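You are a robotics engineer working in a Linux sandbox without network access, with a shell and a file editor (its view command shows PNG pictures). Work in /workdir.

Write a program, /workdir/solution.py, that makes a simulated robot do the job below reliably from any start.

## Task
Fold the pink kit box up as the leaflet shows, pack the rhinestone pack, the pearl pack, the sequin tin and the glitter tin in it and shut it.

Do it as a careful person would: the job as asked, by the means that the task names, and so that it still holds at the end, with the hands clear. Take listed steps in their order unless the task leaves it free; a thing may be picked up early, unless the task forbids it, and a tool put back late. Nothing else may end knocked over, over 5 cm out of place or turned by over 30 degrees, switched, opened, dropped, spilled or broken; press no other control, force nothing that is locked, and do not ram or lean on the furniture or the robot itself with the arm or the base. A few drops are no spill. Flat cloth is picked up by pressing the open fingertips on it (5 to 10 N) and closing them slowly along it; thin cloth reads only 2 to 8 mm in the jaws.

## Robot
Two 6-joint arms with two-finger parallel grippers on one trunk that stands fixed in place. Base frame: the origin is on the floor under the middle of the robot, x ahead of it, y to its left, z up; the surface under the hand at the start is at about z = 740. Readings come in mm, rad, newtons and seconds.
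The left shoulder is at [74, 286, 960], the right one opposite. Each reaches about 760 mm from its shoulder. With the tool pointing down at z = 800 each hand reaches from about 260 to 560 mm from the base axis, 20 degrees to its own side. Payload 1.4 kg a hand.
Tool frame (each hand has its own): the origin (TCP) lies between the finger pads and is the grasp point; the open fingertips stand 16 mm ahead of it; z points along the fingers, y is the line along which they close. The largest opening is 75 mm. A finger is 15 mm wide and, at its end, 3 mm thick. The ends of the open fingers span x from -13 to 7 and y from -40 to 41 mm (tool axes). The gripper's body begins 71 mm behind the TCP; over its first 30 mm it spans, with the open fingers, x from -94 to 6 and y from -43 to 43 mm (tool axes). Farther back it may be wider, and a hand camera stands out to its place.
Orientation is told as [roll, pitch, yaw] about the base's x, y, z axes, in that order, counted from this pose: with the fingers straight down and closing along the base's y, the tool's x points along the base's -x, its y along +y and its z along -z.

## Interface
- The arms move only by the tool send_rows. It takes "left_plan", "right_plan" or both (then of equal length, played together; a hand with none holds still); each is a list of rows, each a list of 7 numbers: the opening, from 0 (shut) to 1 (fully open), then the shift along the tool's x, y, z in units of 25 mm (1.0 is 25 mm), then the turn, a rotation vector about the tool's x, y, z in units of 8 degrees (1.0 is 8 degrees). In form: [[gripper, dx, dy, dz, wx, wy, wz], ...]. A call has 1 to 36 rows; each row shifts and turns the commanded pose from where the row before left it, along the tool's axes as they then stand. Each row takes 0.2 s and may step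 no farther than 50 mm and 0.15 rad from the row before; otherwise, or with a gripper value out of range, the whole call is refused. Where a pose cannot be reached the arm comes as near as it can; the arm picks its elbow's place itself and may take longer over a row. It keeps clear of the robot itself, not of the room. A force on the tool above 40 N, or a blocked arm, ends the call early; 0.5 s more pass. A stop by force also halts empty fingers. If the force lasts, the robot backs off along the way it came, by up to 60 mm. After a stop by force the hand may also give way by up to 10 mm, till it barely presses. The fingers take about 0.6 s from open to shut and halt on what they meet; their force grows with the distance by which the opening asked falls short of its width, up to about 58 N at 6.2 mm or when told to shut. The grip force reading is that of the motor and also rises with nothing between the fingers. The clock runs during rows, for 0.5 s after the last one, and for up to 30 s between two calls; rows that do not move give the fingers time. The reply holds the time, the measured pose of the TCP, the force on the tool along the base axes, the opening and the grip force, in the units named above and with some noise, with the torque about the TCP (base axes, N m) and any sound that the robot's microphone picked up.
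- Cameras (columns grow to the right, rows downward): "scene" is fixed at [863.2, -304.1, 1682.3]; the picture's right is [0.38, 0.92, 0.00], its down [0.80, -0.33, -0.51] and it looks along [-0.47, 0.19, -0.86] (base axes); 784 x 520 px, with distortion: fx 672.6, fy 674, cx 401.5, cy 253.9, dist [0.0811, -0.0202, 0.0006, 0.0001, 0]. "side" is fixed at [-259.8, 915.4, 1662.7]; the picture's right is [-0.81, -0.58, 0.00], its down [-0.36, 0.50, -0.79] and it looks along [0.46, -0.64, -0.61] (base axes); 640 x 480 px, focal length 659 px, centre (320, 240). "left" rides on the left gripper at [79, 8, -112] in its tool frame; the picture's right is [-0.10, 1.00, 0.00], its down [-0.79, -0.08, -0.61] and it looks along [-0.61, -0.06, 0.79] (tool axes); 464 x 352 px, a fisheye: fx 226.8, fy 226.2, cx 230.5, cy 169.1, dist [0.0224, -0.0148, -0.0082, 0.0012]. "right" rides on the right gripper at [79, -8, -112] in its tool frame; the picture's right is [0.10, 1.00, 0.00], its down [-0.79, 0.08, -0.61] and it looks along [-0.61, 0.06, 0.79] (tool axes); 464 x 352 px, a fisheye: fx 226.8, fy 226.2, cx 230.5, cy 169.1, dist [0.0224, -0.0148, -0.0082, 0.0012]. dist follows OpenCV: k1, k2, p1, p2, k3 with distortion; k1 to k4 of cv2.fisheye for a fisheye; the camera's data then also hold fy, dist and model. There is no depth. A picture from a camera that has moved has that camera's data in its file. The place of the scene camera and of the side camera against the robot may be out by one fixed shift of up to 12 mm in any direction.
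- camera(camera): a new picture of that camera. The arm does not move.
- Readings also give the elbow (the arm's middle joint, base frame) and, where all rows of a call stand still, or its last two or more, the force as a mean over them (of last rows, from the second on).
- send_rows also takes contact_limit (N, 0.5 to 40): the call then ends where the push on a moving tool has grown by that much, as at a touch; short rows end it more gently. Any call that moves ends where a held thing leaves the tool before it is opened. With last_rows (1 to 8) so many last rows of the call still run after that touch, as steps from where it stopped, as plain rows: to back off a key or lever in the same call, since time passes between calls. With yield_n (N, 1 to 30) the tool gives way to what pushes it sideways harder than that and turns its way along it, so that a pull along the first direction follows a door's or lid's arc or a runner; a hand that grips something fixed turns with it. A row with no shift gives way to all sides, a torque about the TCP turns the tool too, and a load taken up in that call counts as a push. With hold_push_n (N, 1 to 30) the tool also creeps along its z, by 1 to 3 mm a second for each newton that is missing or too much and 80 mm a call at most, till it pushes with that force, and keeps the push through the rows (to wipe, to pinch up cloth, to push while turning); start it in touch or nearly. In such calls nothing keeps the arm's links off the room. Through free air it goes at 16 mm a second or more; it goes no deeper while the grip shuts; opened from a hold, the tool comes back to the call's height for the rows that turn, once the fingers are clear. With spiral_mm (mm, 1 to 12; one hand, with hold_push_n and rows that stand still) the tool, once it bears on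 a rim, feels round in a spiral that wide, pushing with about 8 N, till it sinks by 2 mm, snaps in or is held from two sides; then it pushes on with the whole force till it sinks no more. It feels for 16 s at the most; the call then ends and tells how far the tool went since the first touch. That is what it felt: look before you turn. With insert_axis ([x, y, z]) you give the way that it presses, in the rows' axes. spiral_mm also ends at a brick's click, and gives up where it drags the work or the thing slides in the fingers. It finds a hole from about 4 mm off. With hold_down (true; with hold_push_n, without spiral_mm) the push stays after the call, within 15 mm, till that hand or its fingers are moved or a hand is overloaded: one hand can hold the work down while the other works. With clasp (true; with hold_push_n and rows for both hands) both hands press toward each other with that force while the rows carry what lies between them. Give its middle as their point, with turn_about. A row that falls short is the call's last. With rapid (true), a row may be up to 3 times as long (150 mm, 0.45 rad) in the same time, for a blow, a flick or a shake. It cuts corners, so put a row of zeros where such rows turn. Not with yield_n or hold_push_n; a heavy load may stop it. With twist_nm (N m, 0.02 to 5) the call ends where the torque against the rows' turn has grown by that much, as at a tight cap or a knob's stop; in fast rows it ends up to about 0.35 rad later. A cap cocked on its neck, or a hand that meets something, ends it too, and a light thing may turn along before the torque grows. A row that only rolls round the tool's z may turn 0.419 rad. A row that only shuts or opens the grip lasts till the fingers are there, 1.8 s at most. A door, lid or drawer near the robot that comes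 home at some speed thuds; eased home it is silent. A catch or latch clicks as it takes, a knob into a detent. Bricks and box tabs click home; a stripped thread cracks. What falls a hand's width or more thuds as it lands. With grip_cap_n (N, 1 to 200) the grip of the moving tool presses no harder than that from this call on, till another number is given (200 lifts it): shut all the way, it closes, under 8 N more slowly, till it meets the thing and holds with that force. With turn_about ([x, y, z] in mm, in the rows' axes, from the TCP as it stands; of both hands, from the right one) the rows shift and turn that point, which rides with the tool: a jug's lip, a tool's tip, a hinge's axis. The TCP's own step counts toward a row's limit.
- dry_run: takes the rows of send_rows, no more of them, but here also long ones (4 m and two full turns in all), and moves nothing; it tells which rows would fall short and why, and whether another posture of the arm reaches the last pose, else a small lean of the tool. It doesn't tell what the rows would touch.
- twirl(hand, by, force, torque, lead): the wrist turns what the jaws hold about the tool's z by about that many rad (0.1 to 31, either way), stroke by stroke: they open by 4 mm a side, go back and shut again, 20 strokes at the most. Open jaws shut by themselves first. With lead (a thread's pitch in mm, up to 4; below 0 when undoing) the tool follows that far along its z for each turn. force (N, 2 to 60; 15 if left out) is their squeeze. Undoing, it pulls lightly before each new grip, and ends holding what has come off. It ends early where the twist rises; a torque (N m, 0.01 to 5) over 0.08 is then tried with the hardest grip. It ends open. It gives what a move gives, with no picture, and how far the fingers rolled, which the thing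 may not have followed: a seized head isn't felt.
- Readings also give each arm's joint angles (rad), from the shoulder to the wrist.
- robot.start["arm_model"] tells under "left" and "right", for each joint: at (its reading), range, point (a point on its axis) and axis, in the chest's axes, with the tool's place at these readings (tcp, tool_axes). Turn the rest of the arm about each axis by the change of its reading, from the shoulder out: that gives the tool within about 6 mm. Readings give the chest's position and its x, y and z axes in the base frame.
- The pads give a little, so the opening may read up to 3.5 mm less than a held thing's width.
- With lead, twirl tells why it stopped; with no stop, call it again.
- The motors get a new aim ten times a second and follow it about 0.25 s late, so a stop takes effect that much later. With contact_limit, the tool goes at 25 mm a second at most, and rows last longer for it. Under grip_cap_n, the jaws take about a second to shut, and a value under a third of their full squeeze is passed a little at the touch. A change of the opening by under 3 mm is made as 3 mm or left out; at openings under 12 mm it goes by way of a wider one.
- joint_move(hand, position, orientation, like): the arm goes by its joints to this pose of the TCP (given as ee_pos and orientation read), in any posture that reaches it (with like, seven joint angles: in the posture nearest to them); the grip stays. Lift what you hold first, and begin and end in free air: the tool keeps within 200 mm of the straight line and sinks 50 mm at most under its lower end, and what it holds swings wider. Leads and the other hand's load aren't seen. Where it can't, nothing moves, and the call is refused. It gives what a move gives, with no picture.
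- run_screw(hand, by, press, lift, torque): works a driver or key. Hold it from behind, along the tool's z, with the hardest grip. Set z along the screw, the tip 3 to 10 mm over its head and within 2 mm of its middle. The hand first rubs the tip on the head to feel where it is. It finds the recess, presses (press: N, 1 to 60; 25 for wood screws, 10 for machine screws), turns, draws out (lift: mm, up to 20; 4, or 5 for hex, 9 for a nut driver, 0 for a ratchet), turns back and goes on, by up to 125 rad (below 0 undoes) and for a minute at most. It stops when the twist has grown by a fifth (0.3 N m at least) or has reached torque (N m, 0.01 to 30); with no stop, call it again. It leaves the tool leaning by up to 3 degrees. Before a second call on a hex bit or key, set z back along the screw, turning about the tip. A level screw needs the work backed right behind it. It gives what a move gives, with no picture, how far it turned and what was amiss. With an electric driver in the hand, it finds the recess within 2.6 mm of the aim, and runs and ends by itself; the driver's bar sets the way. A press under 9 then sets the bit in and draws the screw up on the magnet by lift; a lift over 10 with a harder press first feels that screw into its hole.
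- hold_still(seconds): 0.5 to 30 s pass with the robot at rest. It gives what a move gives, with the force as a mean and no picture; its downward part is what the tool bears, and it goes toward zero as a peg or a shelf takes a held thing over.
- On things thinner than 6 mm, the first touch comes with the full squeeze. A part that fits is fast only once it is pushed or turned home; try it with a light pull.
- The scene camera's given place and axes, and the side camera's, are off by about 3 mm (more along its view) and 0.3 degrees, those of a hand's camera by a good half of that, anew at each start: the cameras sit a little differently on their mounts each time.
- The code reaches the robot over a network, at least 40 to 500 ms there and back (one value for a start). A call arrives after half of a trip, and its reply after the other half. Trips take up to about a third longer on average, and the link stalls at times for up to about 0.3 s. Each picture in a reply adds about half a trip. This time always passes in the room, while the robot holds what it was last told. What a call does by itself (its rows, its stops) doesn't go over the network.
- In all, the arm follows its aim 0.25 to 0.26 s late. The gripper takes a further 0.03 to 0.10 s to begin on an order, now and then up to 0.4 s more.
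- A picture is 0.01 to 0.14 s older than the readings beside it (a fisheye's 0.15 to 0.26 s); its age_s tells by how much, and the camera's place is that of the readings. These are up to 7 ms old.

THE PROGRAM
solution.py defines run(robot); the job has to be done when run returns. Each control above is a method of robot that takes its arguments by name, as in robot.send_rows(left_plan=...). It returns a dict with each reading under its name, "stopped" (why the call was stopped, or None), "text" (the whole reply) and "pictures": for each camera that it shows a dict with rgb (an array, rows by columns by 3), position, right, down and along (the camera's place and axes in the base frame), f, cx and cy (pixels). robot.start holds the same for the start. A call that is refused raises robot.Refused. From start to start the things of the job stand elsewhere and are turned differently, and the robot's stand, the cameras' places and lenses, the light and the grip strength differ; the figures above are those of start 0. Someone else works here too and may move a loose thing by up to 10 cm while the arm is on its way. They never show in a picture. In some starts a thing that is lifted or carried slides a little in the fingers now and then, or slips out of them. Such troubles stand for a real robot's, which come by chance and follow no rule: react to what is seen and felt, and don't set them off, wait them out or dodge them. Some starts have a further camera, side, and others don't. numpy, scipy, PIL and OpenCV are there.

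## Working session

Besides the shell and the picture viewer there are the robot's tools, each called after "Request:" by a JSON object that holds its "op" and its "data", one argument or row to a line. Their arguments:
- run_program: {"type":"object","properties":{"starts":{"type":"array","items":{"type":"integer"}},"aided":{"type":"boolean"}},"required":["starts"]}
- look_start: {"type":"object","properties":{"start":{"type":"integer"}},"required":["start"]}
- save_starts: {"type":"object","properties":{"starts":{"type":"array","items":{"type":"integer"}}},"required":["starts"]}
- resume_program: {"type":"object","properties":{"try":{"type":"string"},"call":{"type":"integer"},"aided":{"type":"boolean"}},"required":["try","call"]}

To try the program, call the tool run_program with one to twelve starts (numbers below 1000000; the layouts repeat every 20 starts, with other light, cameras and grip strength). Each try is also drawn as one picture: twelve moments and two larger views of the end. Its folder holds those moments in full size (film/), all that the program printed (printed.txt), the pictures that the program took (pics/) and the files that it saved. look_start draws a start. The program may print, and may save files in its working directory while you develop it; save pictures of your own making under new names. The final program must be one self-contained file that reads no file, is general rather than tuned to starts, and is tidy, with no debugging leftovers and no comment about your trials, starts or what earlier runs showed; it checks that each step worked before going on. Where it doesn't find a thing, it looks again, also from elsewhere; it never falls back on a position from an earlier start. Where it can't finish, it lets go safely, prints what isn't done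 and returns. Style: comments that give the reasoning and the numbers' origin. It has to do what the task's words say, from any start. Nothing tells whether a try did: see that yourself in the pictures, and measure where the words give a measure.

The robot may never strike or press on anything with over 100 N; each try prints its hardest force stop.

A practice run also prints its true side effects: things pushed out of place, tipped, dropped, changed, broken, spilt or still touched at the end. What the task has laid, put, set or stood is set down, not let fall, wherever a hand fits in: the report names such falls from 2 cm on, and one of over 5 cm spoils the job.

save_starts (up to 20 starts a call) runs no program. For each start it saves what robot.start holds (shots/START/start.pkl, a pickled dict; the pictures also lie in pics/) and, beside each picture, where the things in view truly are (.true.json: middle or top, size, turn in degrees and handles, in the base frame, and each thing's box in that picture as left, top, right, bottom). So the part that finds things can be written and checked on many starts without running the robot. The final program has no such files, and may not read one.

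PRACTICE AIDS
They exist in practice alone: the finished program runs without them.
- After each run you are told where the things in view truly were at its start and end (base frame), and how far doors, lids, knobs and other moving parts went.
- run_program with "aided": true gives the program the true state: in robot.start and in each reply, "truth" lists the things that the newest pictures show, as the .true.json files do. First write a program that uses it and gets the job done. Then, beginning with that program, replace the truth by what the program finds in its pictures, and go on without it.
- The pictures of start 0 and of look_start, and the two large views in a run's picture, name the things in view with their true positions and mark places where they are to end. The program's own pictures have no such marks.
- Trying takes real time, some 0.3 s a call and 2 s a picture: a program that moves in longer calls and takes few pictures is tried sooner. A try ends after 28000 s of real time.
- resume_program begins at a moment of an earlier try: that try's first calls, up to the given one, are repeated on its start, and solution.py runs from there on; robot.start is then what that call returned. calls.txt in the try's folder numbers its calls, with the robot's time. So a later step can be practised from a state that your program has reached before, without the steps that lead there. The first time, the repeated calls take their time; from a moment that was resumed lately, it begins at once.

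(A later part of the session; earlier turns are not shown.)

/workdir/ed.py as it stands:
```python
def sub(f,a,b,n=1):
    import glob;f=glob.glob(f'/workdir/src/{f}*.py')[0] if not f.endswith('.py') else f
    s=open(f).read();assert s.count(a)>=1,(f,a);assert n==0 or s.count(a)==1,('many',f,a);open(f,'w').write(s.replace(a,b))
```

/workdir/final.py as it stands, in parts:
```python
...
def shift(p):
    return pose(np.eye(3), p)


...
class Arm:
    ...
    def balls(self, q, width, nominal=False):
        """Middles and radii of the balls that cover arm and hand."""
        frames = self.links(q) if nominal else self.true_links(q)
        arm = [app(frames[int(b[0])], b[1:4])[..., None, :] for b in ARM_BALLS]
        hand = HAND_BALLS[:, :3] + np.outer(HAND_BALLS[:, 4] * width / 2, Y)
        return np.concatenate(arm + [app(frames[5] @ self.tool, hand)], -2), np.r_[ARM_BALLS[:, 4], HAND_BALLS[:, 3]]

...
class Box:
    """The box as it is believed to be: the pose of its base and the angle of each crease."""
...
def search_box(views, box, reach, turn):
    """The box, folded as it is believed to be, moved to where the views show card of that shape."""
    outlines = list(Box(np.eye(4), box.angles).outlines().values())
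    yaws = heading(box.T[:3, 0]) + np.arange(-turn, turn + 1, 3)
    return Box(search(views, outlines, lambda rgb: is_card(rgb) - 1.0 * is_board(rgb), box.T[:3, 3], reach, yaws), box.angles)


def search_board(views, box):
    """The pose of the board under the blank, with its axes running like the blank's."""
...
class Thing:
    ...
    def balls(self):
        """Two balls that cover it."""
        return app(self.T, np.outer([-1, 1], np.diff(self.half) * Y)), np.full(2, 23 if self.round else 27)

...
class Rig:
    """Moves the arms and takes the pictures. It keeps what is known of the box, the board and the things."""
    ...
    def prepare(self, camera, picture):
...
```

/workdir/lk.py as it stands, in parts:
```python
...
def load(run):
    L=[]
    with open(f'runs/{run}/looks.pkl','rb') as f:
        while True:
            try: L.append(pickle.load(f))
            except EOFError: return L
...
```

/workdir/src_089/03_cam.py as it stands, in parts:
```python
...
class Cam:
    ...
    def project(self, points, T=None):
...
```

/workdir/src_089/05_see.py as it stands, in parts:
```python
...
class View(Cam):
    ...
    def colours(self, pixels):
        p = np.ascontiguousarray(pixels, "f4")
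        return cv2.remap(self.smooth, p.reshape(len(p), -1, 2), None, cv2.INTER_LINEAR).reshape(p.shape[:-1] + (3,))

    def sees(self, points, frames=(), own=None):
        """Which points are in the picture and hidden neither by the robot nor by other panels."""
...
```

```bash
cd /workdir && cat src/07_rig.py src/08_start.py
```

```text
# ---------------------------------------------------------------- moving and looking

# One way to do a step: the arm, its poses and joint angles in turn, its opening, the numbers that were
# chosen, and the way in which the other hand holds the box meanwhile. A lower score is better.
Way = collections.namedtuple("Way", "score arm poses q width choice holder", defaults=[None])
# The hull round a hand that the robot keeps off its trunk, as dry_run tells it: place in tool axes, radius.
GUARD = np.array([[x, y, -59, 35] for x in (-84, -44, -4) for y in (-49, 0, 49)]
                 + [[84, 0, -122, 39], [62, 0, -62, 18], [0, 47, 8, 21], [0, -47, 8, 21]])
AIM = unit([-0.3, 0, 0.95])  # in tool axes, the middle of what a hand's camera sees beyond the fingers


def best(ways, what):
    if not ways:
        raise Failed(f"no arm can {what}")
    return min(ways, key=lambda way: way.score)


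def trunk_room(middles, radii):
    """How far these balls stay from the bar that carries the arms."""
    return (np.linalg.norm(np.maximum(np.abs(middles) - [146, 400, 849], 0), axis=-1) - radii).min(-1)


class Rig:
    """Moves the arms and takes the pictures. It keeps what is known of the box, the board and the things."""

    def __init__(self, robot):
        self.robot = robot
        self.arms = self.left, self.right = Arm(robot.start, "left"), Arm(robot.start, "right")
        self.eyes = {name: None for name in ("scene", "side") if name in robot.start["pictures"]}  # their true poses
        self.box = self.board = None
        self.things = kit()
        self.clicks = 0
        self.holder = None  # the arm that last took hold of the box
        self.caution = 3  # mm that are added to the guard; more after each move that it has cut short
        self.slips = collections.Counter()  # how often each way of pinching a flap has gained nothing

    def other(self, arm):
        return self.right if arm is self.left else self.left

    def call(self, control, **arguments):
        reply = getattr(self.robot, control)(**arguments)
        for arm in self.arms if control != "camera" else []:
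            arm.read(reply)
        self.clicks += str(reply.get("heard")).count("click")
        return reply

    def play(self, **options):
        """Sends the queued rows of both arms."""
        while arms := [arm for arm in self.arms if arm.queue]:
            count = min(36, max(len(arm.queue) for arm in arms))
            try:
                reply = self.call("send_rows", **{arm.hand + "_plan": arm.rows(count) for arm in arms}, **options)
                trouble = reply["stopped"] or next((reply[key] for key in reply if "out of reach" in key), None)
            except self.robot.Refused as refusal:
                trouble = str(refusal)
            if trouble:
                self.caution += 5 * ("robot's body" in trouble)
                for arm in self.arms:
                    arm.rebase()
                for arm in self.arms:
                    self.anchor(arm)
                raise (Slipped if "left the tool" in trouble else Stopped)(trouble)

    def anchor(self, arm):
        """Rows are relative: their small errors add up, and a stop loses their starting point. A move by joints sets it anew."""
        with contextlib.suppress(self.robot.Refused):
            self.call("joint_move", hand=arm.hand, position=arm.command[:3, 3].tolist(),
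                      orientation=Rotation.from_matrix(arm.command[:3, :3] @ DOWN).as_euler("xyz").tolist(),
                      like=np.insert(arm.motors, 2, 0).tolist())

    def wait(self, seconds):
        self.call("hold_still", seconds=seconds)

    def room(self, arm, q, balls, push=0):
        """How far the arm stays from the robot's trunk and shoulder, the leaflet and the table."""
        middles, radii = balls
        # The robot checks the command, and to push, the command lies beyond the hand.
        guard = trunk_room(app(arm.nominal(q + arm.give(q, -push * Z)), GUARD[:, :3]), GUARD[:, 3] + self.caution)
        x, y, z = np.moveaxis(middles, -1, 0)
        u, v, height = np.moveaxis(app(inv(self.board), middles), -1, 0)
        shoulder = (np.hypot(x - 70, y - arm.side * 295) - radii - 55)[..., 8:]
        # The leaflet stands beyond the board's far edge, up to 14 degrees askew, and leans away from it.
        foot = BOARD[0] + 15
        for at in (app(inv(self.board), thing.T[:3, 3]) for thing in self.things if thing.T is not None):
            if at[0] + 45 > BOARD[0] + 15:  # where a thing lies, it must stand farther back
                foot = np.maximum(foot, at[0] + 45 - 0.25 * abs(v - at[1]))
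        leaflet = np.maximum((foot - u) * 0.9 + (height + 10) * 0.42, abs(v + 80) - 280) - radii
        table = (z - LEVEL - 1.5 - radii)[..., radii > 9]
        return np.min([guard, trunk_room(middles[..., 7:, :], radii[7:]), shoulder.min(-1), leaflet.min(-1), table.min(-1)], 0)

    def card_room(self, box, middles, radii, but=()):
        """How far these balls stay from the box and from the things."""
        things = [thing for thing in self.things if thing.T is not None and thing.name not in but]
        return np.min([box.room(middles, radii, but)] + [thing.room(box, middles, radii) for thing in things], 0)

    def mutual(self, arm, q, width, other_q, other_width):
        """How far the arms stay from each other, in truth and as the robot reckons: it keeps the wrists 20 mm apart."""
        other, n = self.other(arm), len(ARM_BALLS) + 4
        (a, r), (b, s) = arm.balls(q, width, nominal=True), other.balls(other_q, other_width, nominal=True)
        return np.minimum(apart(*arm.balls(q, width), *other.balls(other_q, other_width)),
                          apart(a[..., :n, :], r[:n], b[..., :n, :], s[:n]) - 20)

    def ways(self, arm, G, cost, width, boxes, choices, but=(), push=0, near=slice(None)):
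        """Those of the candidates G, each a series of poses, that are in reach and clear: the best first.

        The poses picked by near are checked against the boxes, but for the panels that are to be touched."""
        q, spare = arm.ik(G)
        k = np.flatnonzero(spare.min(1) > 0.08)
        if not len(k):
            return []
        q, spare = q[k], spare[k].min(1)
        middles, radii = arm.balls(q, width)
        room = self.room(arm, q, (middles, radii), push).min(1)
        card = np.min([self.card_room(box, middles[:, near], radii, but) for box in boxes], (0, 2))
        score = (cost[k] + 60 * short(spare, 0.3) + 0.5 * short(room, 20) + 10 * short(room, 6)
                 + 2 * short(card, 8) + 20 * short(card, 1))
        return [Way(score[i], arm, G[k[i]], q[i], width, [c[k[i]] for c in choices])
                for i in np.argsort(score) if room[i] > 0 and card[i] > -1]

    def pairs(self, workers, holders):
        """The best of the workers' ways, each with the best holder's way that keeps clear of it."""
        pairs, holders = [], holders[:400]
        q, scores = np.array([holder.q[-1] for holder in holders]), np.array([holder.score for holder in holders])
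        for way in workers[:14] if holders else []:
            if any(pair.score < way.score + scores[0] for pair in pairs):
                break
            clear = np.min([self.mutual(holders[0].arm, q, holders[0].width, at, way.width) for at in way.q[::-2]], 0)
            total = way.score + scores + 0.4 * short(clear, 30) + 10 * short(clear, 10)
            if clear[total.argmin()] > 0:
                pairs.append(way._replace(score=total.min(), holder=holders[total.argmin()]))
        return pairs

    def travel(self, arm, G, grip=None, floor=830):
        """Up, over and down to G by the lowest way that is clear. The fingertips end 12 mm below the hand's balls."""
        other, width, start = self.other(arm), max(arm.grip, grip or 0), arm.goal

        def lowest(q):
            middles, radii = arm.balls(q, 75)
            return (middles[:, 2] - radii).min()

        def clearance(path):
            """Where the way begins or ends close to something, it only has to lead away from that."""
            q = np.array(path)
            balls, places = arm.balls(q, width), arm.fk(q)[:, :3, 3]
            clear = np.min([self.room(arm, q, balls), self.card_room(self.box, *balls) - 12,
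                            self.mutual(arm, q, width, other.q, other.width)], 0)
            excused = [short(clear[end] + 0.1 * np.linalg.norm(places - places[end], axis=1), 15) for end in (0, -1)]
            return (clear + np.maximum(*excused)).min()

        def above(T, height, pull):
            """Far out, the arm gets higher only by drawing in."""
            return shift(short(lowest(arm.ik(T)[0]), height) * (Z + pull * unit((arm.foot - T[:3, 3]) * [1, 1, 0]))) @ T

        found = []
        for rise, aside, pull in sorted(itertools.product((0, 35, 80, 140, 210), (0, 0.15, 0.32, 0.5), (0, 0.7)),
                                        key=lambda c: c[0] + 350 * c[1] + 30 * c[2]):
            with contextlib.suppress(Failed):
                high = above(G, floor + rise, pull)
                up, down = arm.line(start, above(start, floor + rise, pull), 25), arm.line(high, G, 20)
                middle = (up[-1] + arm.ik(high)[0]) / 2
                middle[0] += arm.sign[0] * arm.side * aside
                while lowest(middle) < floor + rise and middle[1] > arm.limits[1, 0] + 0.1:
                    middle[1] -= 0.04
                over = arm.swing(up[-1], middle) + arm.swing(middle, arm.ik(high)[0])
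                clear = clearance([arm.q_goal] + up + over + down)
                found.append((clear - 0.01 * rise, up, over, down))
                if clear > 12:
                    break
        clear, up, over, down = max(found, key=lambda way: way[0], default=(-1, [], [], []))
        if clear < 0:
            raise Failed(f"no clear way for the {arm.hand} arm to {G[:3, 3].round()}")
        if arm.grip or arm.width < 12:  # unless it is about to lift something
            self.anchor(arm)
        arm.add(up, 0 * Z).add(over, grip=grip).add(down).touch = TIP
        self.play()

    def park(self, *arms):
        """High up on its own side, where it neither hides the box nor is in the other arm's way."""
        for arm in arms:
            G = pose(lean(180 + arm.side * 10, arm.side * 10, 10), [300, arm.side * 400 + 30, 930])
            if gap(arm.goal, G)[0] > 25:
                self.travel(arm, G)

    def grip(self, way):
        """Comes in along the fingers and shuts them on a wall."""
        self.travel(way.arm, way.poses[0], way.width)
        self.holder = way.arm.to(way.poses[1], 12).to(grip=0, rows=4)
        self.play()

    def release(self, arm, opening, back=55):
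        """Ends the push first, since the hand would drop as the fingers open, and draws back along them."""
        arm.to(push=0 * Z).to(grip=opening, rows=3).toward(arm.goal @ shift(-back * Z), 15)
        self.play(grip_cap_n=200)  # lifts any limit on the squeeze

    def let_go(self):
        """Takes both hands off whatever they may touch; the holder last, since the box may cling to the other one."""
        for arm in self.arms:
            arm.cancel()
        for arm in sorted(self.arms, key=lambda arm: arm is self.holder):
            if arm.push.any() or self.box and self.card_room(self.box, *arm.balls(arm.q, arm.width)) < 30:
                with contextlib.suppress(Failed):
                    self.release(arm, min(75, arm.width + 18), 95)

    @contextlib.contextmanager
    def recovering(self):
        try:
            yield
        except Failed as trouble:
            print("letting go:", trouble)
            self.let_go()

    def prepare(self, camera, picture):
        view = View(picture, [np.concatenate(parts) for parts in zip(*(arm.balls(arm.q, arm.width) for arm in self.arms))])
        if camera not in self.eyes:
            arm = self.left if camera == "left" else self.right
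            view.T = view.given = arm.pose @ inv(arm.nominal(arm.motors)) @ view.T
            view.doubt = (1.5, 0.004)
        elif self.eyes[camera] is not None:
            view.T = view.given = self.eyes[camera]
            view.doubt = (0.4, 0.0006)
        return view

    def view(self, camera):
        if camera not in self.eyes:
            self.wait(0.5)  # a hand's picture is older than the readings
        return self.prepare(camera, self.call("camera", camera=camera)["pictures"][camera])

    def fixed_views(self):
        return [self.view(camera) for camera in self.eyes]

    def peer(self, point, offset, arms=()):
        """A picture of this point by whichever hand's camera gets nearest to that offset from it."""
        ways = []
        for arm in arms or self.arms:
            azimuth = heading(point - arm.foot)
            turn, toward, by, back = grid(np.arange(-120, 121, 20), [-60, 0, 60], [0, 15, 30], [0, 50, 100])
            R, eye = lean(azimuth + 180 + turn, azimuth + toward, by), point + offset - np.outer(back, np.r_[polar(1, azimuth), 0])
            off_aim = np.degrees(np.arccos(np.clip((R @ AIM * unit(point - eye)).sum(1), -1, 1)))
            G = pose(R, eye - R @ arm.mount[:3, 3])
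            cost = 0.5 * off_aim + 0.15 * back + 0.02 * abs(turn) + 0.02 * np.linalg.norm(G[:, :3, 3] - arm.goal[:3, 3], axis=1)
            ways += self.ways(arm, np.stack([G @ shift(30 * Z), G], 1), cost, 75, [self.box], [])[:1]
        way = best(ways, "look there")
        self.park(self.other(way.arm))
        self.travel(way.arm, way.poses[-1], 75)
        return self.view(way.arm.hand)

    def look(self, views=(), *doubts, only=NAMES):
        """Finds the box anew. Each doubt is a list of ways in which some of its creases may now stand."""
        def refold(box):
            for choices in doubts:
                box = best_choice(box, views, choices)
            return box

        views = list(views) + self.fixed_views()
        named = {name for choices in doubts for name in choices[0]}
        sure = [name for name in only if not any(name in carried(n) for n in named)]
        box, share = fit_box(self.box, views, [], 10, (14, 8, 4, 2), sure)
        for enough, reach, turn in ((0.55, 0, 0), (0.55, 130, 30), (0.3, 400, 90)):
            if share < enough and (reach or doubts):  # a panel may have sprung back and hide the rest, or all may have moved
                for view in views:
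                    view.T = view.given
                guess = search_box(views, box, reach, turn) if reach else refold(self.box)
                panels = sure if reach else only
                other, more = fit_box(guess, views, [], 10, (14, 8, 4, 2), panels)
                box, sure = (other, panels) if more > share + 0.1 else (box, sure)
                box, share = fit_box(box, views, [], 4, (4, 2), sure)
        if share < 0.3:
            raise Failed("the box is not seen")
        box = refold(box)
        fitted, _ = fit_box(box, views, [name for name in only if name in named or box.angles[name] > 3], 4, (5, 3, 2), only)
        # The board keeps all but the ears from bending backward.
        self.box = Box(fitted.T, box.angles | {name: max(-25.0 * name.endswith("ear"), fitted.angles[name]) for name in named})
        return views


def tries(count, complaint):
    yield from range(count)
    raise Failed(complaint)


# ---------------------------------------------------------------- getting ready

def find_blank(rig):
    """Finds the blank and the board. The fixed cameras' poses are fitted to the blank, which thus sets the frame."""
    views = [rig.prepare(camera, rig.robot.start["pictures"][camera]) for camera in rig.eyes]
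    rig.box = search_box(views, Box(shift([400, 100, LEVEL])), 300, 90)
    rig.board = search_board(views, rig.box)
    for tried in tries(3, "the blank is not seen"):
        for arm in rig.arms:  # out of the cameras' way, and elsewhere each time
            rig.travel(arm, pose(lean(180), [300 - 30 * tried, arm.side * (400 + 50 * tried) + 30, 930 + 30 * tried]))
        views = rig.fixed_views()
        rig.box, share = fit_box(search_box(views, Box(shift([400, 100, LEVEL])), 300, 90), views, [], 30, (12, 6, 3, 2))
        if share > 0.55:
            rig.eyes = {camera: view.T for camera, view in zip(rig.eyes, views)}
            rig.board = search_board(views, rig.box)
            for thing in rig.things:
                thing.find(views, rig.board, rig.box)
            return


def shoot(rig, arm):
    """Adds what a picture of the flat blank tells about this arm's errors."""
    view = rig.view(arm.hand)
    expected, view.doubt = view.given, (20, 0.06)
    for search_first in (False, True):
        view.T = expected
        view.given = rig.box.T @ inv(search_box([view], rig.box, 70, 15).T) @ expected if search_first else expected
        _, share = fit_box(rig.box, [view], [], 0.01, (30, 20, 12, 6, 3, 2, 2))
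        if share > 0.7 and len(view.edges(rig.box)["at"]) > 80:
            arm.shots.append((arm.motors, arm.way, view.T @ inv(arm.mount), pose_weight(view, rig.box, arm.mount)))
            return arm.calibrate()


def calibrate(rig, arm):
    """Shows the hand's camera the blank from postures like those of the work; high up while the errors are unknown."""
    other, draw = rig.other(arm), np.random.default_rng(0).uniform
    rig.park(other)
    for _ in tries(20, f"the {arm.hand} hand's camera does not see the blank"):
        if len(arm.shots) >= 11:
            return
        with rig.recovering():
            for _ in tries(500, "no posture to look from"):
                u, v = draw(-130, 130), draw(-170, 250 if arm.side > 0 else 100)
                p = app(rig.box.T, [u, v, 150 if len(arm.shots) < 3 else draw(55, 110)])  # high while the errors are unknown
                azimuth = heading(p - arm.foot)
                G = pose(lean(azimuth + 180 + draw(-80, 80), azimuth + draw(-70, 70), draw(0, 45)), p)
                q, spare = arm.ik(G)
                if spare > 0.2 and min(rig.room(arm, q, arm.balls(q, 75)), rig.mutual(arm, q, 75, other.q, 75)) > 40:
                    break
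            rig.travel(arm, G, floor=800)
            # The fixed cameras tell whether the blank has stayed. If so, their noise is not taken over.
            before = rig.box
            rig.look()
            distance, angle = gap(before.T, rig.box.T)
            if distance < 3 and angle < 0.015:
                rig.box = before
            shoot(rig, arm)


def find_thing(rig, thing):
    """Looks for it with the fixed cameras, then with each hand's: where it was last seen, along the board and in the box."""
    rig.park(*rig.arms)
    if thing.find(rig.look(), rig.board, rig.box):
        return
    points = [app(rig.board, [0, v, 0]) for v in (-240, -420)] + [rig.box.T[:3, 3], app(rig.board, [0, 250, 0])]
    for point, arm in itertools.product(points if thing.T is None else [thing.T[:3, 3]] + points, (rig.right, rig.left)):
        with rig.recovering():
            if thing.find([rig.peer(point, 300 * Z, [arm])] + rig.fixed_views(), rig.board, rig.box):
                return
    raise Failed(f"the {thing.name} is not seen")


def get_ready(rig):
    find_blank(rig)
    for arm in (rig.right, rig.left):
        calibrate(rig, arm)
    for thing in rig.things:
        if thing.T is None:
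            find_thing(rig, thing)
```

Request:
{"op": "save_starts", "data": {
  "starts": [104,108,110]
}}

```text
shots/104: start.pkl, pics/000_scene.true.json, pics/000_right.true.json, pics/000_left.true.json, pics/000_side.true.json
shots/108: start.pkl, pics/000_scene.true.json, pics/000_right.true.json, pics/000_left.true.json, pics/000_side.true.json
shots/110: start.pkl, pics/000_scene.true.json, pics/000_right.true.json, pics/000_left.true.json, pics/000_side.true.json
```

```bash
cd /workdir && cat > qm.py <<'E'
import sys,pickle,resource,time
import final as F
def rss(): return resource.getrusage(resource.RUSAGE_SELF).ru_maxrss/1024
class R:
    class Refused(Exception): pass
    start=pickle.load(open(f'shots/{sys.argv[1]}/start.pkl','rb'))
print('import',rss())
rig=F.Rig(R); print('rig',rss())
t=time.time()
views=[rig.prepare(c,R.start['pictures'][c]) for c in rig.eyes]
rig.box=F.search_box(views,F.Box(F.shift([400,100,F.LEVEL])),300,90); print('box',rss(),time.time()-t)
rig.board=F.search_board(views,rig.box); print('board',rss(),time.time()-t)
F.search_box(views,rig.box,400,90); print('box400',rss(),time.time()-t)
print(len(views[0].balls[1]))
E
for k in 104 108; do python qm.py $k; done
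```

```text
import 94.5859375
rig 95.515625
box 548.11328125 1.4589896202087402
board 815.453125 3.1388156414031982
box400 815.453125 4.5178303718566895
94
import 94.421875
rig 95.40234375
box 547.984375 1.2340195178985596
board 815.23046875 3.0796010494232178
box400 815.23046875 4.471709966659546
94
```

```bash
cd /workdir && python - <<'E'
from ed import sub
sub('06','''    points, side = around + np.column_stack([x, y, 0 * x]), 2 * (k + m) + 1
    maps = [(evidence(view.colours(view.project(points).reshape(side, side, 2)))
             * view.sees(points).reshape(side, side)).astype("f4") for view in views]
''','''    rows = (around + np.column_stack([x, y, 0 * x])).reshape(2 * (k + m) + 1, -1, 3)  # row by row, to spare memory
    maps = [np.float32(evidence(view.colours([view.project(row) for row in rows])) * [view.sees(row) for row in rows])
            for view in views]
''')
E
./mk.sh final; for k in 104; do python qm.py $k; done; cat src/11_front.py; ls runs/089_start101/ runs/089_start101/film; ls runs/089_start101/pics | wc -l
```

```text
import 94.66015625
rig 95.5859375
box 121.53125 1.1048011779785156
board 130.015625 2.242854118347168
box400 130.015625 3.5919697284698486
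94
# ---------------------------------------------------------------- the ears and the front wall

EARS = ["left back ear", "right back ear", "left front ear", "right front ear"]
FRONT = ["front wall", "wall top", "inner wall"]
LOCKED = dict(zip(FRONT, (89.5, 80.5, 98.5)))
FRONT_STATES = [LOCKED] + [dict(zip(FRONT, (wall, *rest))) for wall in np.arange(0, 91, 3.0)
                           for rest in ((1, 1), (10, 4), (20, 6), (35, 10), (50, 12), (45, 35), (35, 70), (50, 60))]
# The shut fingers' outline, up to the height of a wall, in tool axes.
FINGERS = np.array([[x, s * (3 + 0.25 * (16 - z)), z]
                    for x_low, z in ((-10, 16), (-13, 10), (-16, 4), (-20, -3), (-25, -9), (-30, -15), (-36, -21))
                    for x in (5, x_low) for s in (1, -1)])


def leans(arm, point, turns, tilts):
    """Tool axes for working at this point, with the turn and the lean of each."""
    turn, toward, by = grid(turns, np.arange(-90, 91, 30), tilts)
    k, azimuth = (by > 0) | (toward == 0), heading(point - arm.foot)
    return lean(azimuth + 180 + turn[k], azimuth + toward[k], by[k]), turn[k], by[k]


def standing(R, points):
    """The poses in which the shut fingertips, with these axes, stand on these points."""
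    corners = np.array([[x, y, 16] for x in (-10, 5) for y in (-3, 3)]) @ np.swapaxes(R, 1, 2)
    weight = np.exp(2 * (corners[..., 2:].min(1, keepdims=True) - corners[..., 2:]))  # the lowest corners count
    return pose(R, points - (corners * weight).sum(1) / weight.sum(1))


def pins(rig, arm, boxes):
    """Ways to pin the blank to the board with the shut fingertips, on the parts that still lie flat."""
    points = app(boxes[0].T, [(u, s * v, 1.5) for s in (1, -1) for u, v in ((0, 175), (-55, 175), (55, 175), (0, 115), (0, 60))])
    points = points[inside(rig.board, points) > 10]
    R, turn, by = leans(arm, boxes[0].T[:3, 3], np.arange(-90, 91, 30), [0, 12, 24, 36, 48])
    i, j = grid(np.arange(len(R)), np.arange(len(points)))
    G = np.stack([standing(R[i], points[j] + z * Z) for z in (60, 8, 0)], 1)
    return rig.ways(arm, G, (0.15 * by + (by / 20) ** 2 + 0.01 * abs(turn))[i], 0, boxes, [], push=16)


def ear_poses(F, R, follow, angles):
    """The shut fingers against an ear's outer face, 44 mm from its crease F, leaned by follow to point at that face.

    Also how far the fingers overhang their tips. Pushed high up, the side would give way inward and jam the ear on the floor."""
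    poses, overhang = [], 0
    for angle in angles:
        along, across = (F[:3, ::2] @ polar(1, angle + more) for more in (0, 90))
        axes = rot(np.cross(across, Z), follow) @ R
        outline = (FINGERS - TIP) @ np.swapaxes(axes, 1, 2)
        tip = F[:3, 3] + 44 * along
        height = np.interp(angle, [0, 55, 90, 130], [8, 22, 22, 11])  # a finger that does not rise drags the ear down
        tip = tip + Z * (LEVEL + height - tip[2] - outline[..., 2].min(1, keepdims=True))
        low = outline[..., 2] - outline[..., 2].min(1, keepdims=True) < 56 - height  # the part that is below the ear's upper edge
        ahead = np.where(low, (tip[:, None] + outline - F[:3, 3]) @ across, -99).max(1)
        poses.append(pose(axes, tip - np.outer(ahead + 1.5, unit(across * [1, 1, 0])) - axes @ TIP))
        ahead = outline @ unit(across * [1, 1, 0])
        overhang += max(0, math.cos(math.radians(angle))) * short(ahead[:, :4].max(1), ahead[:, -4:].max(1) + 5)
    return np.stack(poses, 1), overhang / 4


def plan_ear(rig, box, name, peak):
    F, pairs = box.crease(name), []
    for arm in rig.arms:
        R, turn, by = leans(arm, F[:3, 3], np.arange(-105, 106, 21), [0, 12, 24, 36])
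        i, follow = grid(np.arange(len(R)), [0, 11, 22])
        G, overhang = ear_poses(F, R[i], follow, np.linspace(box.angles[name] - 17, peak, 12))
        G = np.concatenate([shift(58 * Z) @ G[:, :1], G], 1)
        cost = 1.5 * overhang + 0.2 * by[i] + 0.01 * abs(turn[i]) + 500 * short(arm.ik(shift(62 * Z) @ G[:, 6])[1], 0.08)
        if pushers := rig.ways(arm, G, cost, 0, [box, box.folded({PANELS[name][0]: 90})], [overhang, follow], but=[name]):
            pairs += rig.pairs(pushers, pins(rig, rig.other(arm), [box, box.folded({name: 90})]))
    return best(pairs, f"fold the {name}")


def fold_ear(rig, name):
    """An ear that stays under 87 degrees stands in the way of its wall, so it is bent nearly flat against its side."""
    side, bends = PANELS[name][0], 0
    for tried in tries(9, f"the {name} does not stay in"):
        with rig.recovering():
            if tried:
                F = rig.box.crease(name)
                rig.look([rig.peer(app(F, [0, 0, 20]), 220 * Z + 60 * F[:3, 0])], any_angle(side, 50, 96), any_angle(name, -20))
                if rig.box.angles[name] >= 89 - 2 * bends:
                    return
            way = bring(rig, lambda box: plan_ear(rig, box, name, 162 + 3 * bends), good=32)
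            arm, holder = way.arm, way.holder.arm
            rig.park(arm)
            rig.travel(holder, way.holder.poses[0], 0)
            holder.to(way.holder.poses[1], 15).to(way.holder.poses[2], 4, -3 * Z).to(push=-16 * Z)
            rig.play()
            rig.travel(arm, way.poses[0], 0)
            arm.to(way.poses[1], 12).to()
            for i, force in enumerate(np.linspace(1.6, 0.4, 11), 2):  # what the crease takes
                arm.to(way.poses[i], 6, force * unit((app(way.poses[i], TIP) - app(way.poses[i - 1], TIP)) * [1, 1, 0]))
                if i == 6:
                    rig.play()
                    if np.linalg.norm(arm.lag()) > 20:  # it has caught on the floor; from a fresh start it gets by
                        break
            else:
                rig.play()
                rig.wait(8)
                rig.box, bends = rig.box.folded({name: 92}), bends + 1
            for G in way.poses[i - 1:min(5, i - 4):-1]:
                arm.to(G, 12, 0 * Z)
            arm.toward(shift(62 * Z) @ arm.goal, 15)
            rig.play()
            rig.release(holder, 0, 60)


def fold_ears(rig):
    with rig.recovering():  # the ears met the flat walls as the sides were bent over, and may now point outward
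        rig.look([rig.peer(rig.box.T[:3, 3], 290 * Z)], *[any_angle(name, -20, 10) for name in EARS])
    for name in EARS:
        fold_ear(rig, name)


def look_at_front(rig):
    """From above the tray, both the outline of the front and the face of its inner wall show."""
    offset = rig.box.T[:3, :3] @ [-60, 50, 260]
    rig.look([rig.peer(app(rig.box.T, [0, -90, 20]), offset)], FRONT_STATES, *[any_angle(name, 50, 96) for name in SIDES])


def along_crease(rig, arm, box, name, path, width, but, **more):
    """Ways to take the inner fingertip across the middle of a crease. Each step of the path: x, z, tilt, opening."""
    flip, roll = grid([1, -1], ROLLS[:5])
    G = np.stack([jaws_at(box.crease(name), 0, flip, roll, tilt, opening, x, z) for x, z, tilt, opening in path], 1)
    return rig.ways(arm, G, 0.4 * abs(roll), width, [box], [flip, roll], but=but, **more)


def plan_raise(rig, box):
    """One hand tips the blank up by a side, about the lid's end, so that a finger of the other gets under the front."""
    sweep = [(135, 75, -50, 0), (135, 26, -50, 0), (95, 26, -50, 0), (55, 32, -50, 0), (22, 42, -45, 0), (-4, 46, -38, 0)]
    pairs = []
    for arm in rig.arms:
        holders = []
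        for name in SIDES:
            angle = min(box.angles[name], 75)
            then = [(rolled(box.T, 349, -7), angle), (np.eye(4), angle), (np.eye(4), 92)]
            holders += side_grips(rig, rig.other(arm), box, name, then, [45, 30, 0])
        workers = along_crease(rig, arm, box, "front wall", sweep, 0, FRONT + EARS[2:])
        pairs += rig.pairs(workers, sorted(holders, key=lambda way: way.score))
    return best(pairs, "raise the front wall")


def raise_front(rig):
    for tried in tries(5, "the front wall does not stay up"):
        with rig.recovering():
            if tried:
                look_at_front(rig)
                if rig.box.angles["front wall"] > 44 - 4 * tried:
                    return
            way = bring(rig, lambda box: plan_raise(rig, box), good=25)
            arm, holder, sweep, hold = way.arm, way.holder.arm, way.poses, way.holder.poses
            inward = rig.box.T[:3, 1]
            rig.park(arm)
            rig.grip(way.holder)
            holder.to(hold[2], 8)
            rig.play()
            rig.travel(arm, sweep[0], 0)
            arm.to(sweep[1], 12).to(sweep[2], 8)
            rig.play()
            holder.to(hold[3], 6).to(push=-14 * Z - 1.5 * inward)
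            rig.play()
            arm.to(sweep[3], 7, 1.5 * inward).to(sweep[4], 8, 2.5 * inward)
            rig.play()
            holder.to(hold[4], 5)
            arm.to(shift(np.clip(holder.lag() @ inward, 0, 15) * inward) @ sweep[5], 6)  # the blank gives way a little
            rig.play()
            rig.wait(6)
            rig.box = rig.box.folded(dict(zip(FRONT, (52, 8, 2))) | {way.holder.choice[0]: 80})
            arm.to(sweep[4], 8, 0 * Z).to(sweep[3], 8).to(sweep[2], 12).to(sweep[0], 15)
            rig.play()
            rig.release(holder, way.holder.width)


# The inner fingertip's way over the front wall and down its inner side, which takes the inner wall along:
# x and z from the crease, tilt, opening, then the push inward and down.
ROLL_OVER = [(-25, 72, -15, 65, 2, 2), (-34, 56, -10, 65, 2, 4), (-32, 42, -5, 55, 1, 6),
             (-29, 30, 0, 36, 0, 7), (-26, 12, 0, 30, 0, 7), (-16, 6, 0, 19, 0, 4)]


def roll_path(box):
    """The steps that bring the front wall upright and the inner fingertip on to the inner wall, and the steps from there."""
    wall, top, inner = (box.angles[name] for name in FRONT)

    def on_inner_wall(distance):
        """With the front wall upright. A wall that already hangs down is passed over."""
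        return polar(53, 90) + polar(7, 90 + top) + polar(distance, 90 + min(top + inner, 110))

    if top + inner < 75:  # the shut fingers push the whole front up by the inner wall
        p = on_inner_wall(20)
        radius, end = np.linalg.norm(p), max(96, heading(p) + 2)
        angles = np.linspace(min(wall, 70) - 14 + end - 96, end, 5)
        entry = [(*polar(130, angles[0] + 8), -50, 0)] + [(*polar(radius, a), np.clip(a - 92, -54, -22), 0) for a in angles]
        x, z = polar(radius, end)
        return entry, [(x, z, -22, 65, 1, 0)] + [step for step in ROLL_OVER if step[1] < z - 5]
    # A front that is curled already fits between the open jaws. The outer fingertip then keeps its wall upright.
    x = polar(53, wall)[0] - 61
    steps = [(-72, 42, 0, 75, 5, 0)]
    for p in (on_inner_wall(68) + [0, 24], on_inner_wall(45) + [0, 14], on_inner_wall(30) + [0, 6]):
        steps.append((*p, heading([3, 45] - p), min(75, np.linalg.norm([3, 45] - p)), 5, 0))
    return [(x, 120, 0, 75), (x, 36, 0, 75)], steps + ROLL_OVER[3:]


def plan_roll(rig, box, side):
    entry, steps = roll_path(box)
    path, pairs = entry + [step[:4] for step in steps] + [(-3.5, 85, 0, 35)], []
    for arm in rig.arms:
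        workers = along_crease(rig, arm, box, "front wall", path, 45, FRONT + EARS[2:] + ["base"], push=10)
        pairs += rig.pairs(workers, side_grips(rig, rig.other(arm), box, side, [(np.eye(4), 89)], [45, 30, 0]))
    return best(pairs, "roll the inner wall over")


def straighten(rig, name):
    """Bending an ear pushes its side out. Pushed upright, the side comes back to the best angle that it has had."""
    def plan(box):
        ways = [way for arm in rig.arms for way in side_grips(rig, arm, box, name, [(np.eye(4), 93)], [0, 30, -30])]
        return best(ways, f"grip the {name}")

    way = bring(rig, plan)
    rig.park(rig.other(way.arm))
    rig.grip(way)
    way.arm.to(way.poses[2], 5).to(push=-12 * Z)
    rig.play()
    rig.wait(4)
    rig.box = rig.box.folded({name: 80})
    rig.release(way.arm, way.width)


class Roll:
    """One hand rolls the inner wall over the ears and takes its tabs into the slots, while the other holds a side upright."""

    def __init__(self, rig, side):
        self.rig, self.way = rig, bring(rig, lambda box: plan_roll(rig, box, side))
        self.arm, self.holder, self.F = self.way.arm, self.way.holder, rig.box.crease("front wall")

    def hold(self):
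        """A stop of either arm also ends the holder's push."""
        if not self.holder.arm.push.any():
            self.holder.arm.to(self.holder.poses[2], 5).to(push=-12 * Z)
            with contextlib.suppress(Stopped):  # its grip alone will then do
                self.rig.play()

    def move(self, x, z, tilt, width, inward=0, down=0, step=6, rows=1, **options):
        """Goes on after a stop: the robot reports one when the inner wall snaps round, or when it may push no harder."""
        self.hold()
        G = jaws_at(self.F, 0, *self.way.choice, tilt, width, x, z)
        down = min(down, 20 * LEAD / self.arm.lead(self.arm.ik(G)[0], -20 * Z))
        self.arm.to(G, step, -inward * self.F[:3, 0] - down * Z, width, rows)
        with contextlib.suppress(Stopped):
            self.rig.play(**options)

    def over(self):
        rig, arm, more = self.rig, self.arm, 0
        entry, steps = roll_path(rig.box)
        rig.park(arm)
        rig.grip(self.holder)
        self.hold()
        rig.travel(arm, self.way.poses[0], entry[0][3])
        for G, step in zip(self.way.poses[1:], entry[1:]):
            arm.to(G, 8, grip=step[3])
        for x, z, tilt, width, inward, down in steps:
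            self.move(x, z, tilt, width, inward, down + more, rows=4)
            while arm.lag()[2] > 6 and down + more < 20:
                more += 3
                self.move(x, z, tilt, width, inward, down + more)
        self.move(-3.5, 6, 0, 0, 0, 3, step=3, rows=3)
        rig.wait(2)
        rig.box = rig.box.folded(LOCKED | dict.fromkeys(SIDES + EARS[2:], 89))

    def seat(self):
        """The tabs stand just above their slots. A light grip that slides down both walls takes them in, each with a click.

        The jaws often squeeze harder than they are told, and then the pads do not slide; so it may take several strokes."""
        rig, arm = self.rig, self.arm
        for _ in range(6):
            if rig.clicks >= 2 or arm.width > 20:
                break
            arm.to(grip=14)
            for z in (26, 38):
                self.move(-10.5, z, 0, 14)
            self.move(-3.5, 38, 0, 0, grip_cap_n=12)
            self.move(-3.5, 22, 0, 0, 0, min(26, 5 + 1.2 * arm.squeeze), step=3)  # two pads at friction 0.6
            rig.wait(1)
            arm.to(push=0 * Z)
        rig.release(arm, min(75, arm.width + 21), 70)
        for x in (-9, -6, -12):  # tabs that are part of the way in hold the wall up, and a press on its top takes them home
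            if rig.clicks < 2:
                self.move(x, 75, 0, 0)
                self.move(x, 54, 0, 0, 0, 3, step=3)
                self.move(x, 54, 0, 0, 0, 14)
                rig.wait(2)
                rig.release(arm, 0, 30)
        rig.release(self.holder.arm, self.holder.width)


def lock_front(rig):
    """Unlocked, the front wall springs back by 30 degrees or more, unless friction keeps it up; so the clicks count too."""
    sides = sorted(SIDES, key=rig.box.angles.get)  # the one that leans out more is held first
    for tried in tries(6, "the front wall does not lock"):
        with rig.recovering():
            if tried:
                look_at_front(rig)
                wall, top, inner = (rig.box.angles[name] for name in FRONT)
                if wall < 78:
                    rig.clicks = 0
                elif rig.clicks >= 2 or tried > 3 and top + inner > 150:
                    rig.box = rig.box.folded(LOCKED | dict.fromkeys(SIDES + EARS[2:], 89.5))
                    return
            if rig.box.angles["front wall"] < 28:
                raise_front(rig)
            held, free = sides[::-1] if tried % 2 else sides
            if rig.box.angles[free] < 81:
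                straighten(rig, free)
            roll = Roll(rig, held)
            roll.over()
            roll.seat()


runs/089_start101/:
calls.txt
film
film.png
pics
printed.txt
solution.py

runs/089_start101/film:
00_0s.png
01_97s.png
02_260s.png
03_442s.png
04_652s.png
05_798s.png
06_1039s.png
07_1213s.png
08_1452s.png
09_1677s.png
10_1913s.png
11_2110s.png
384
```

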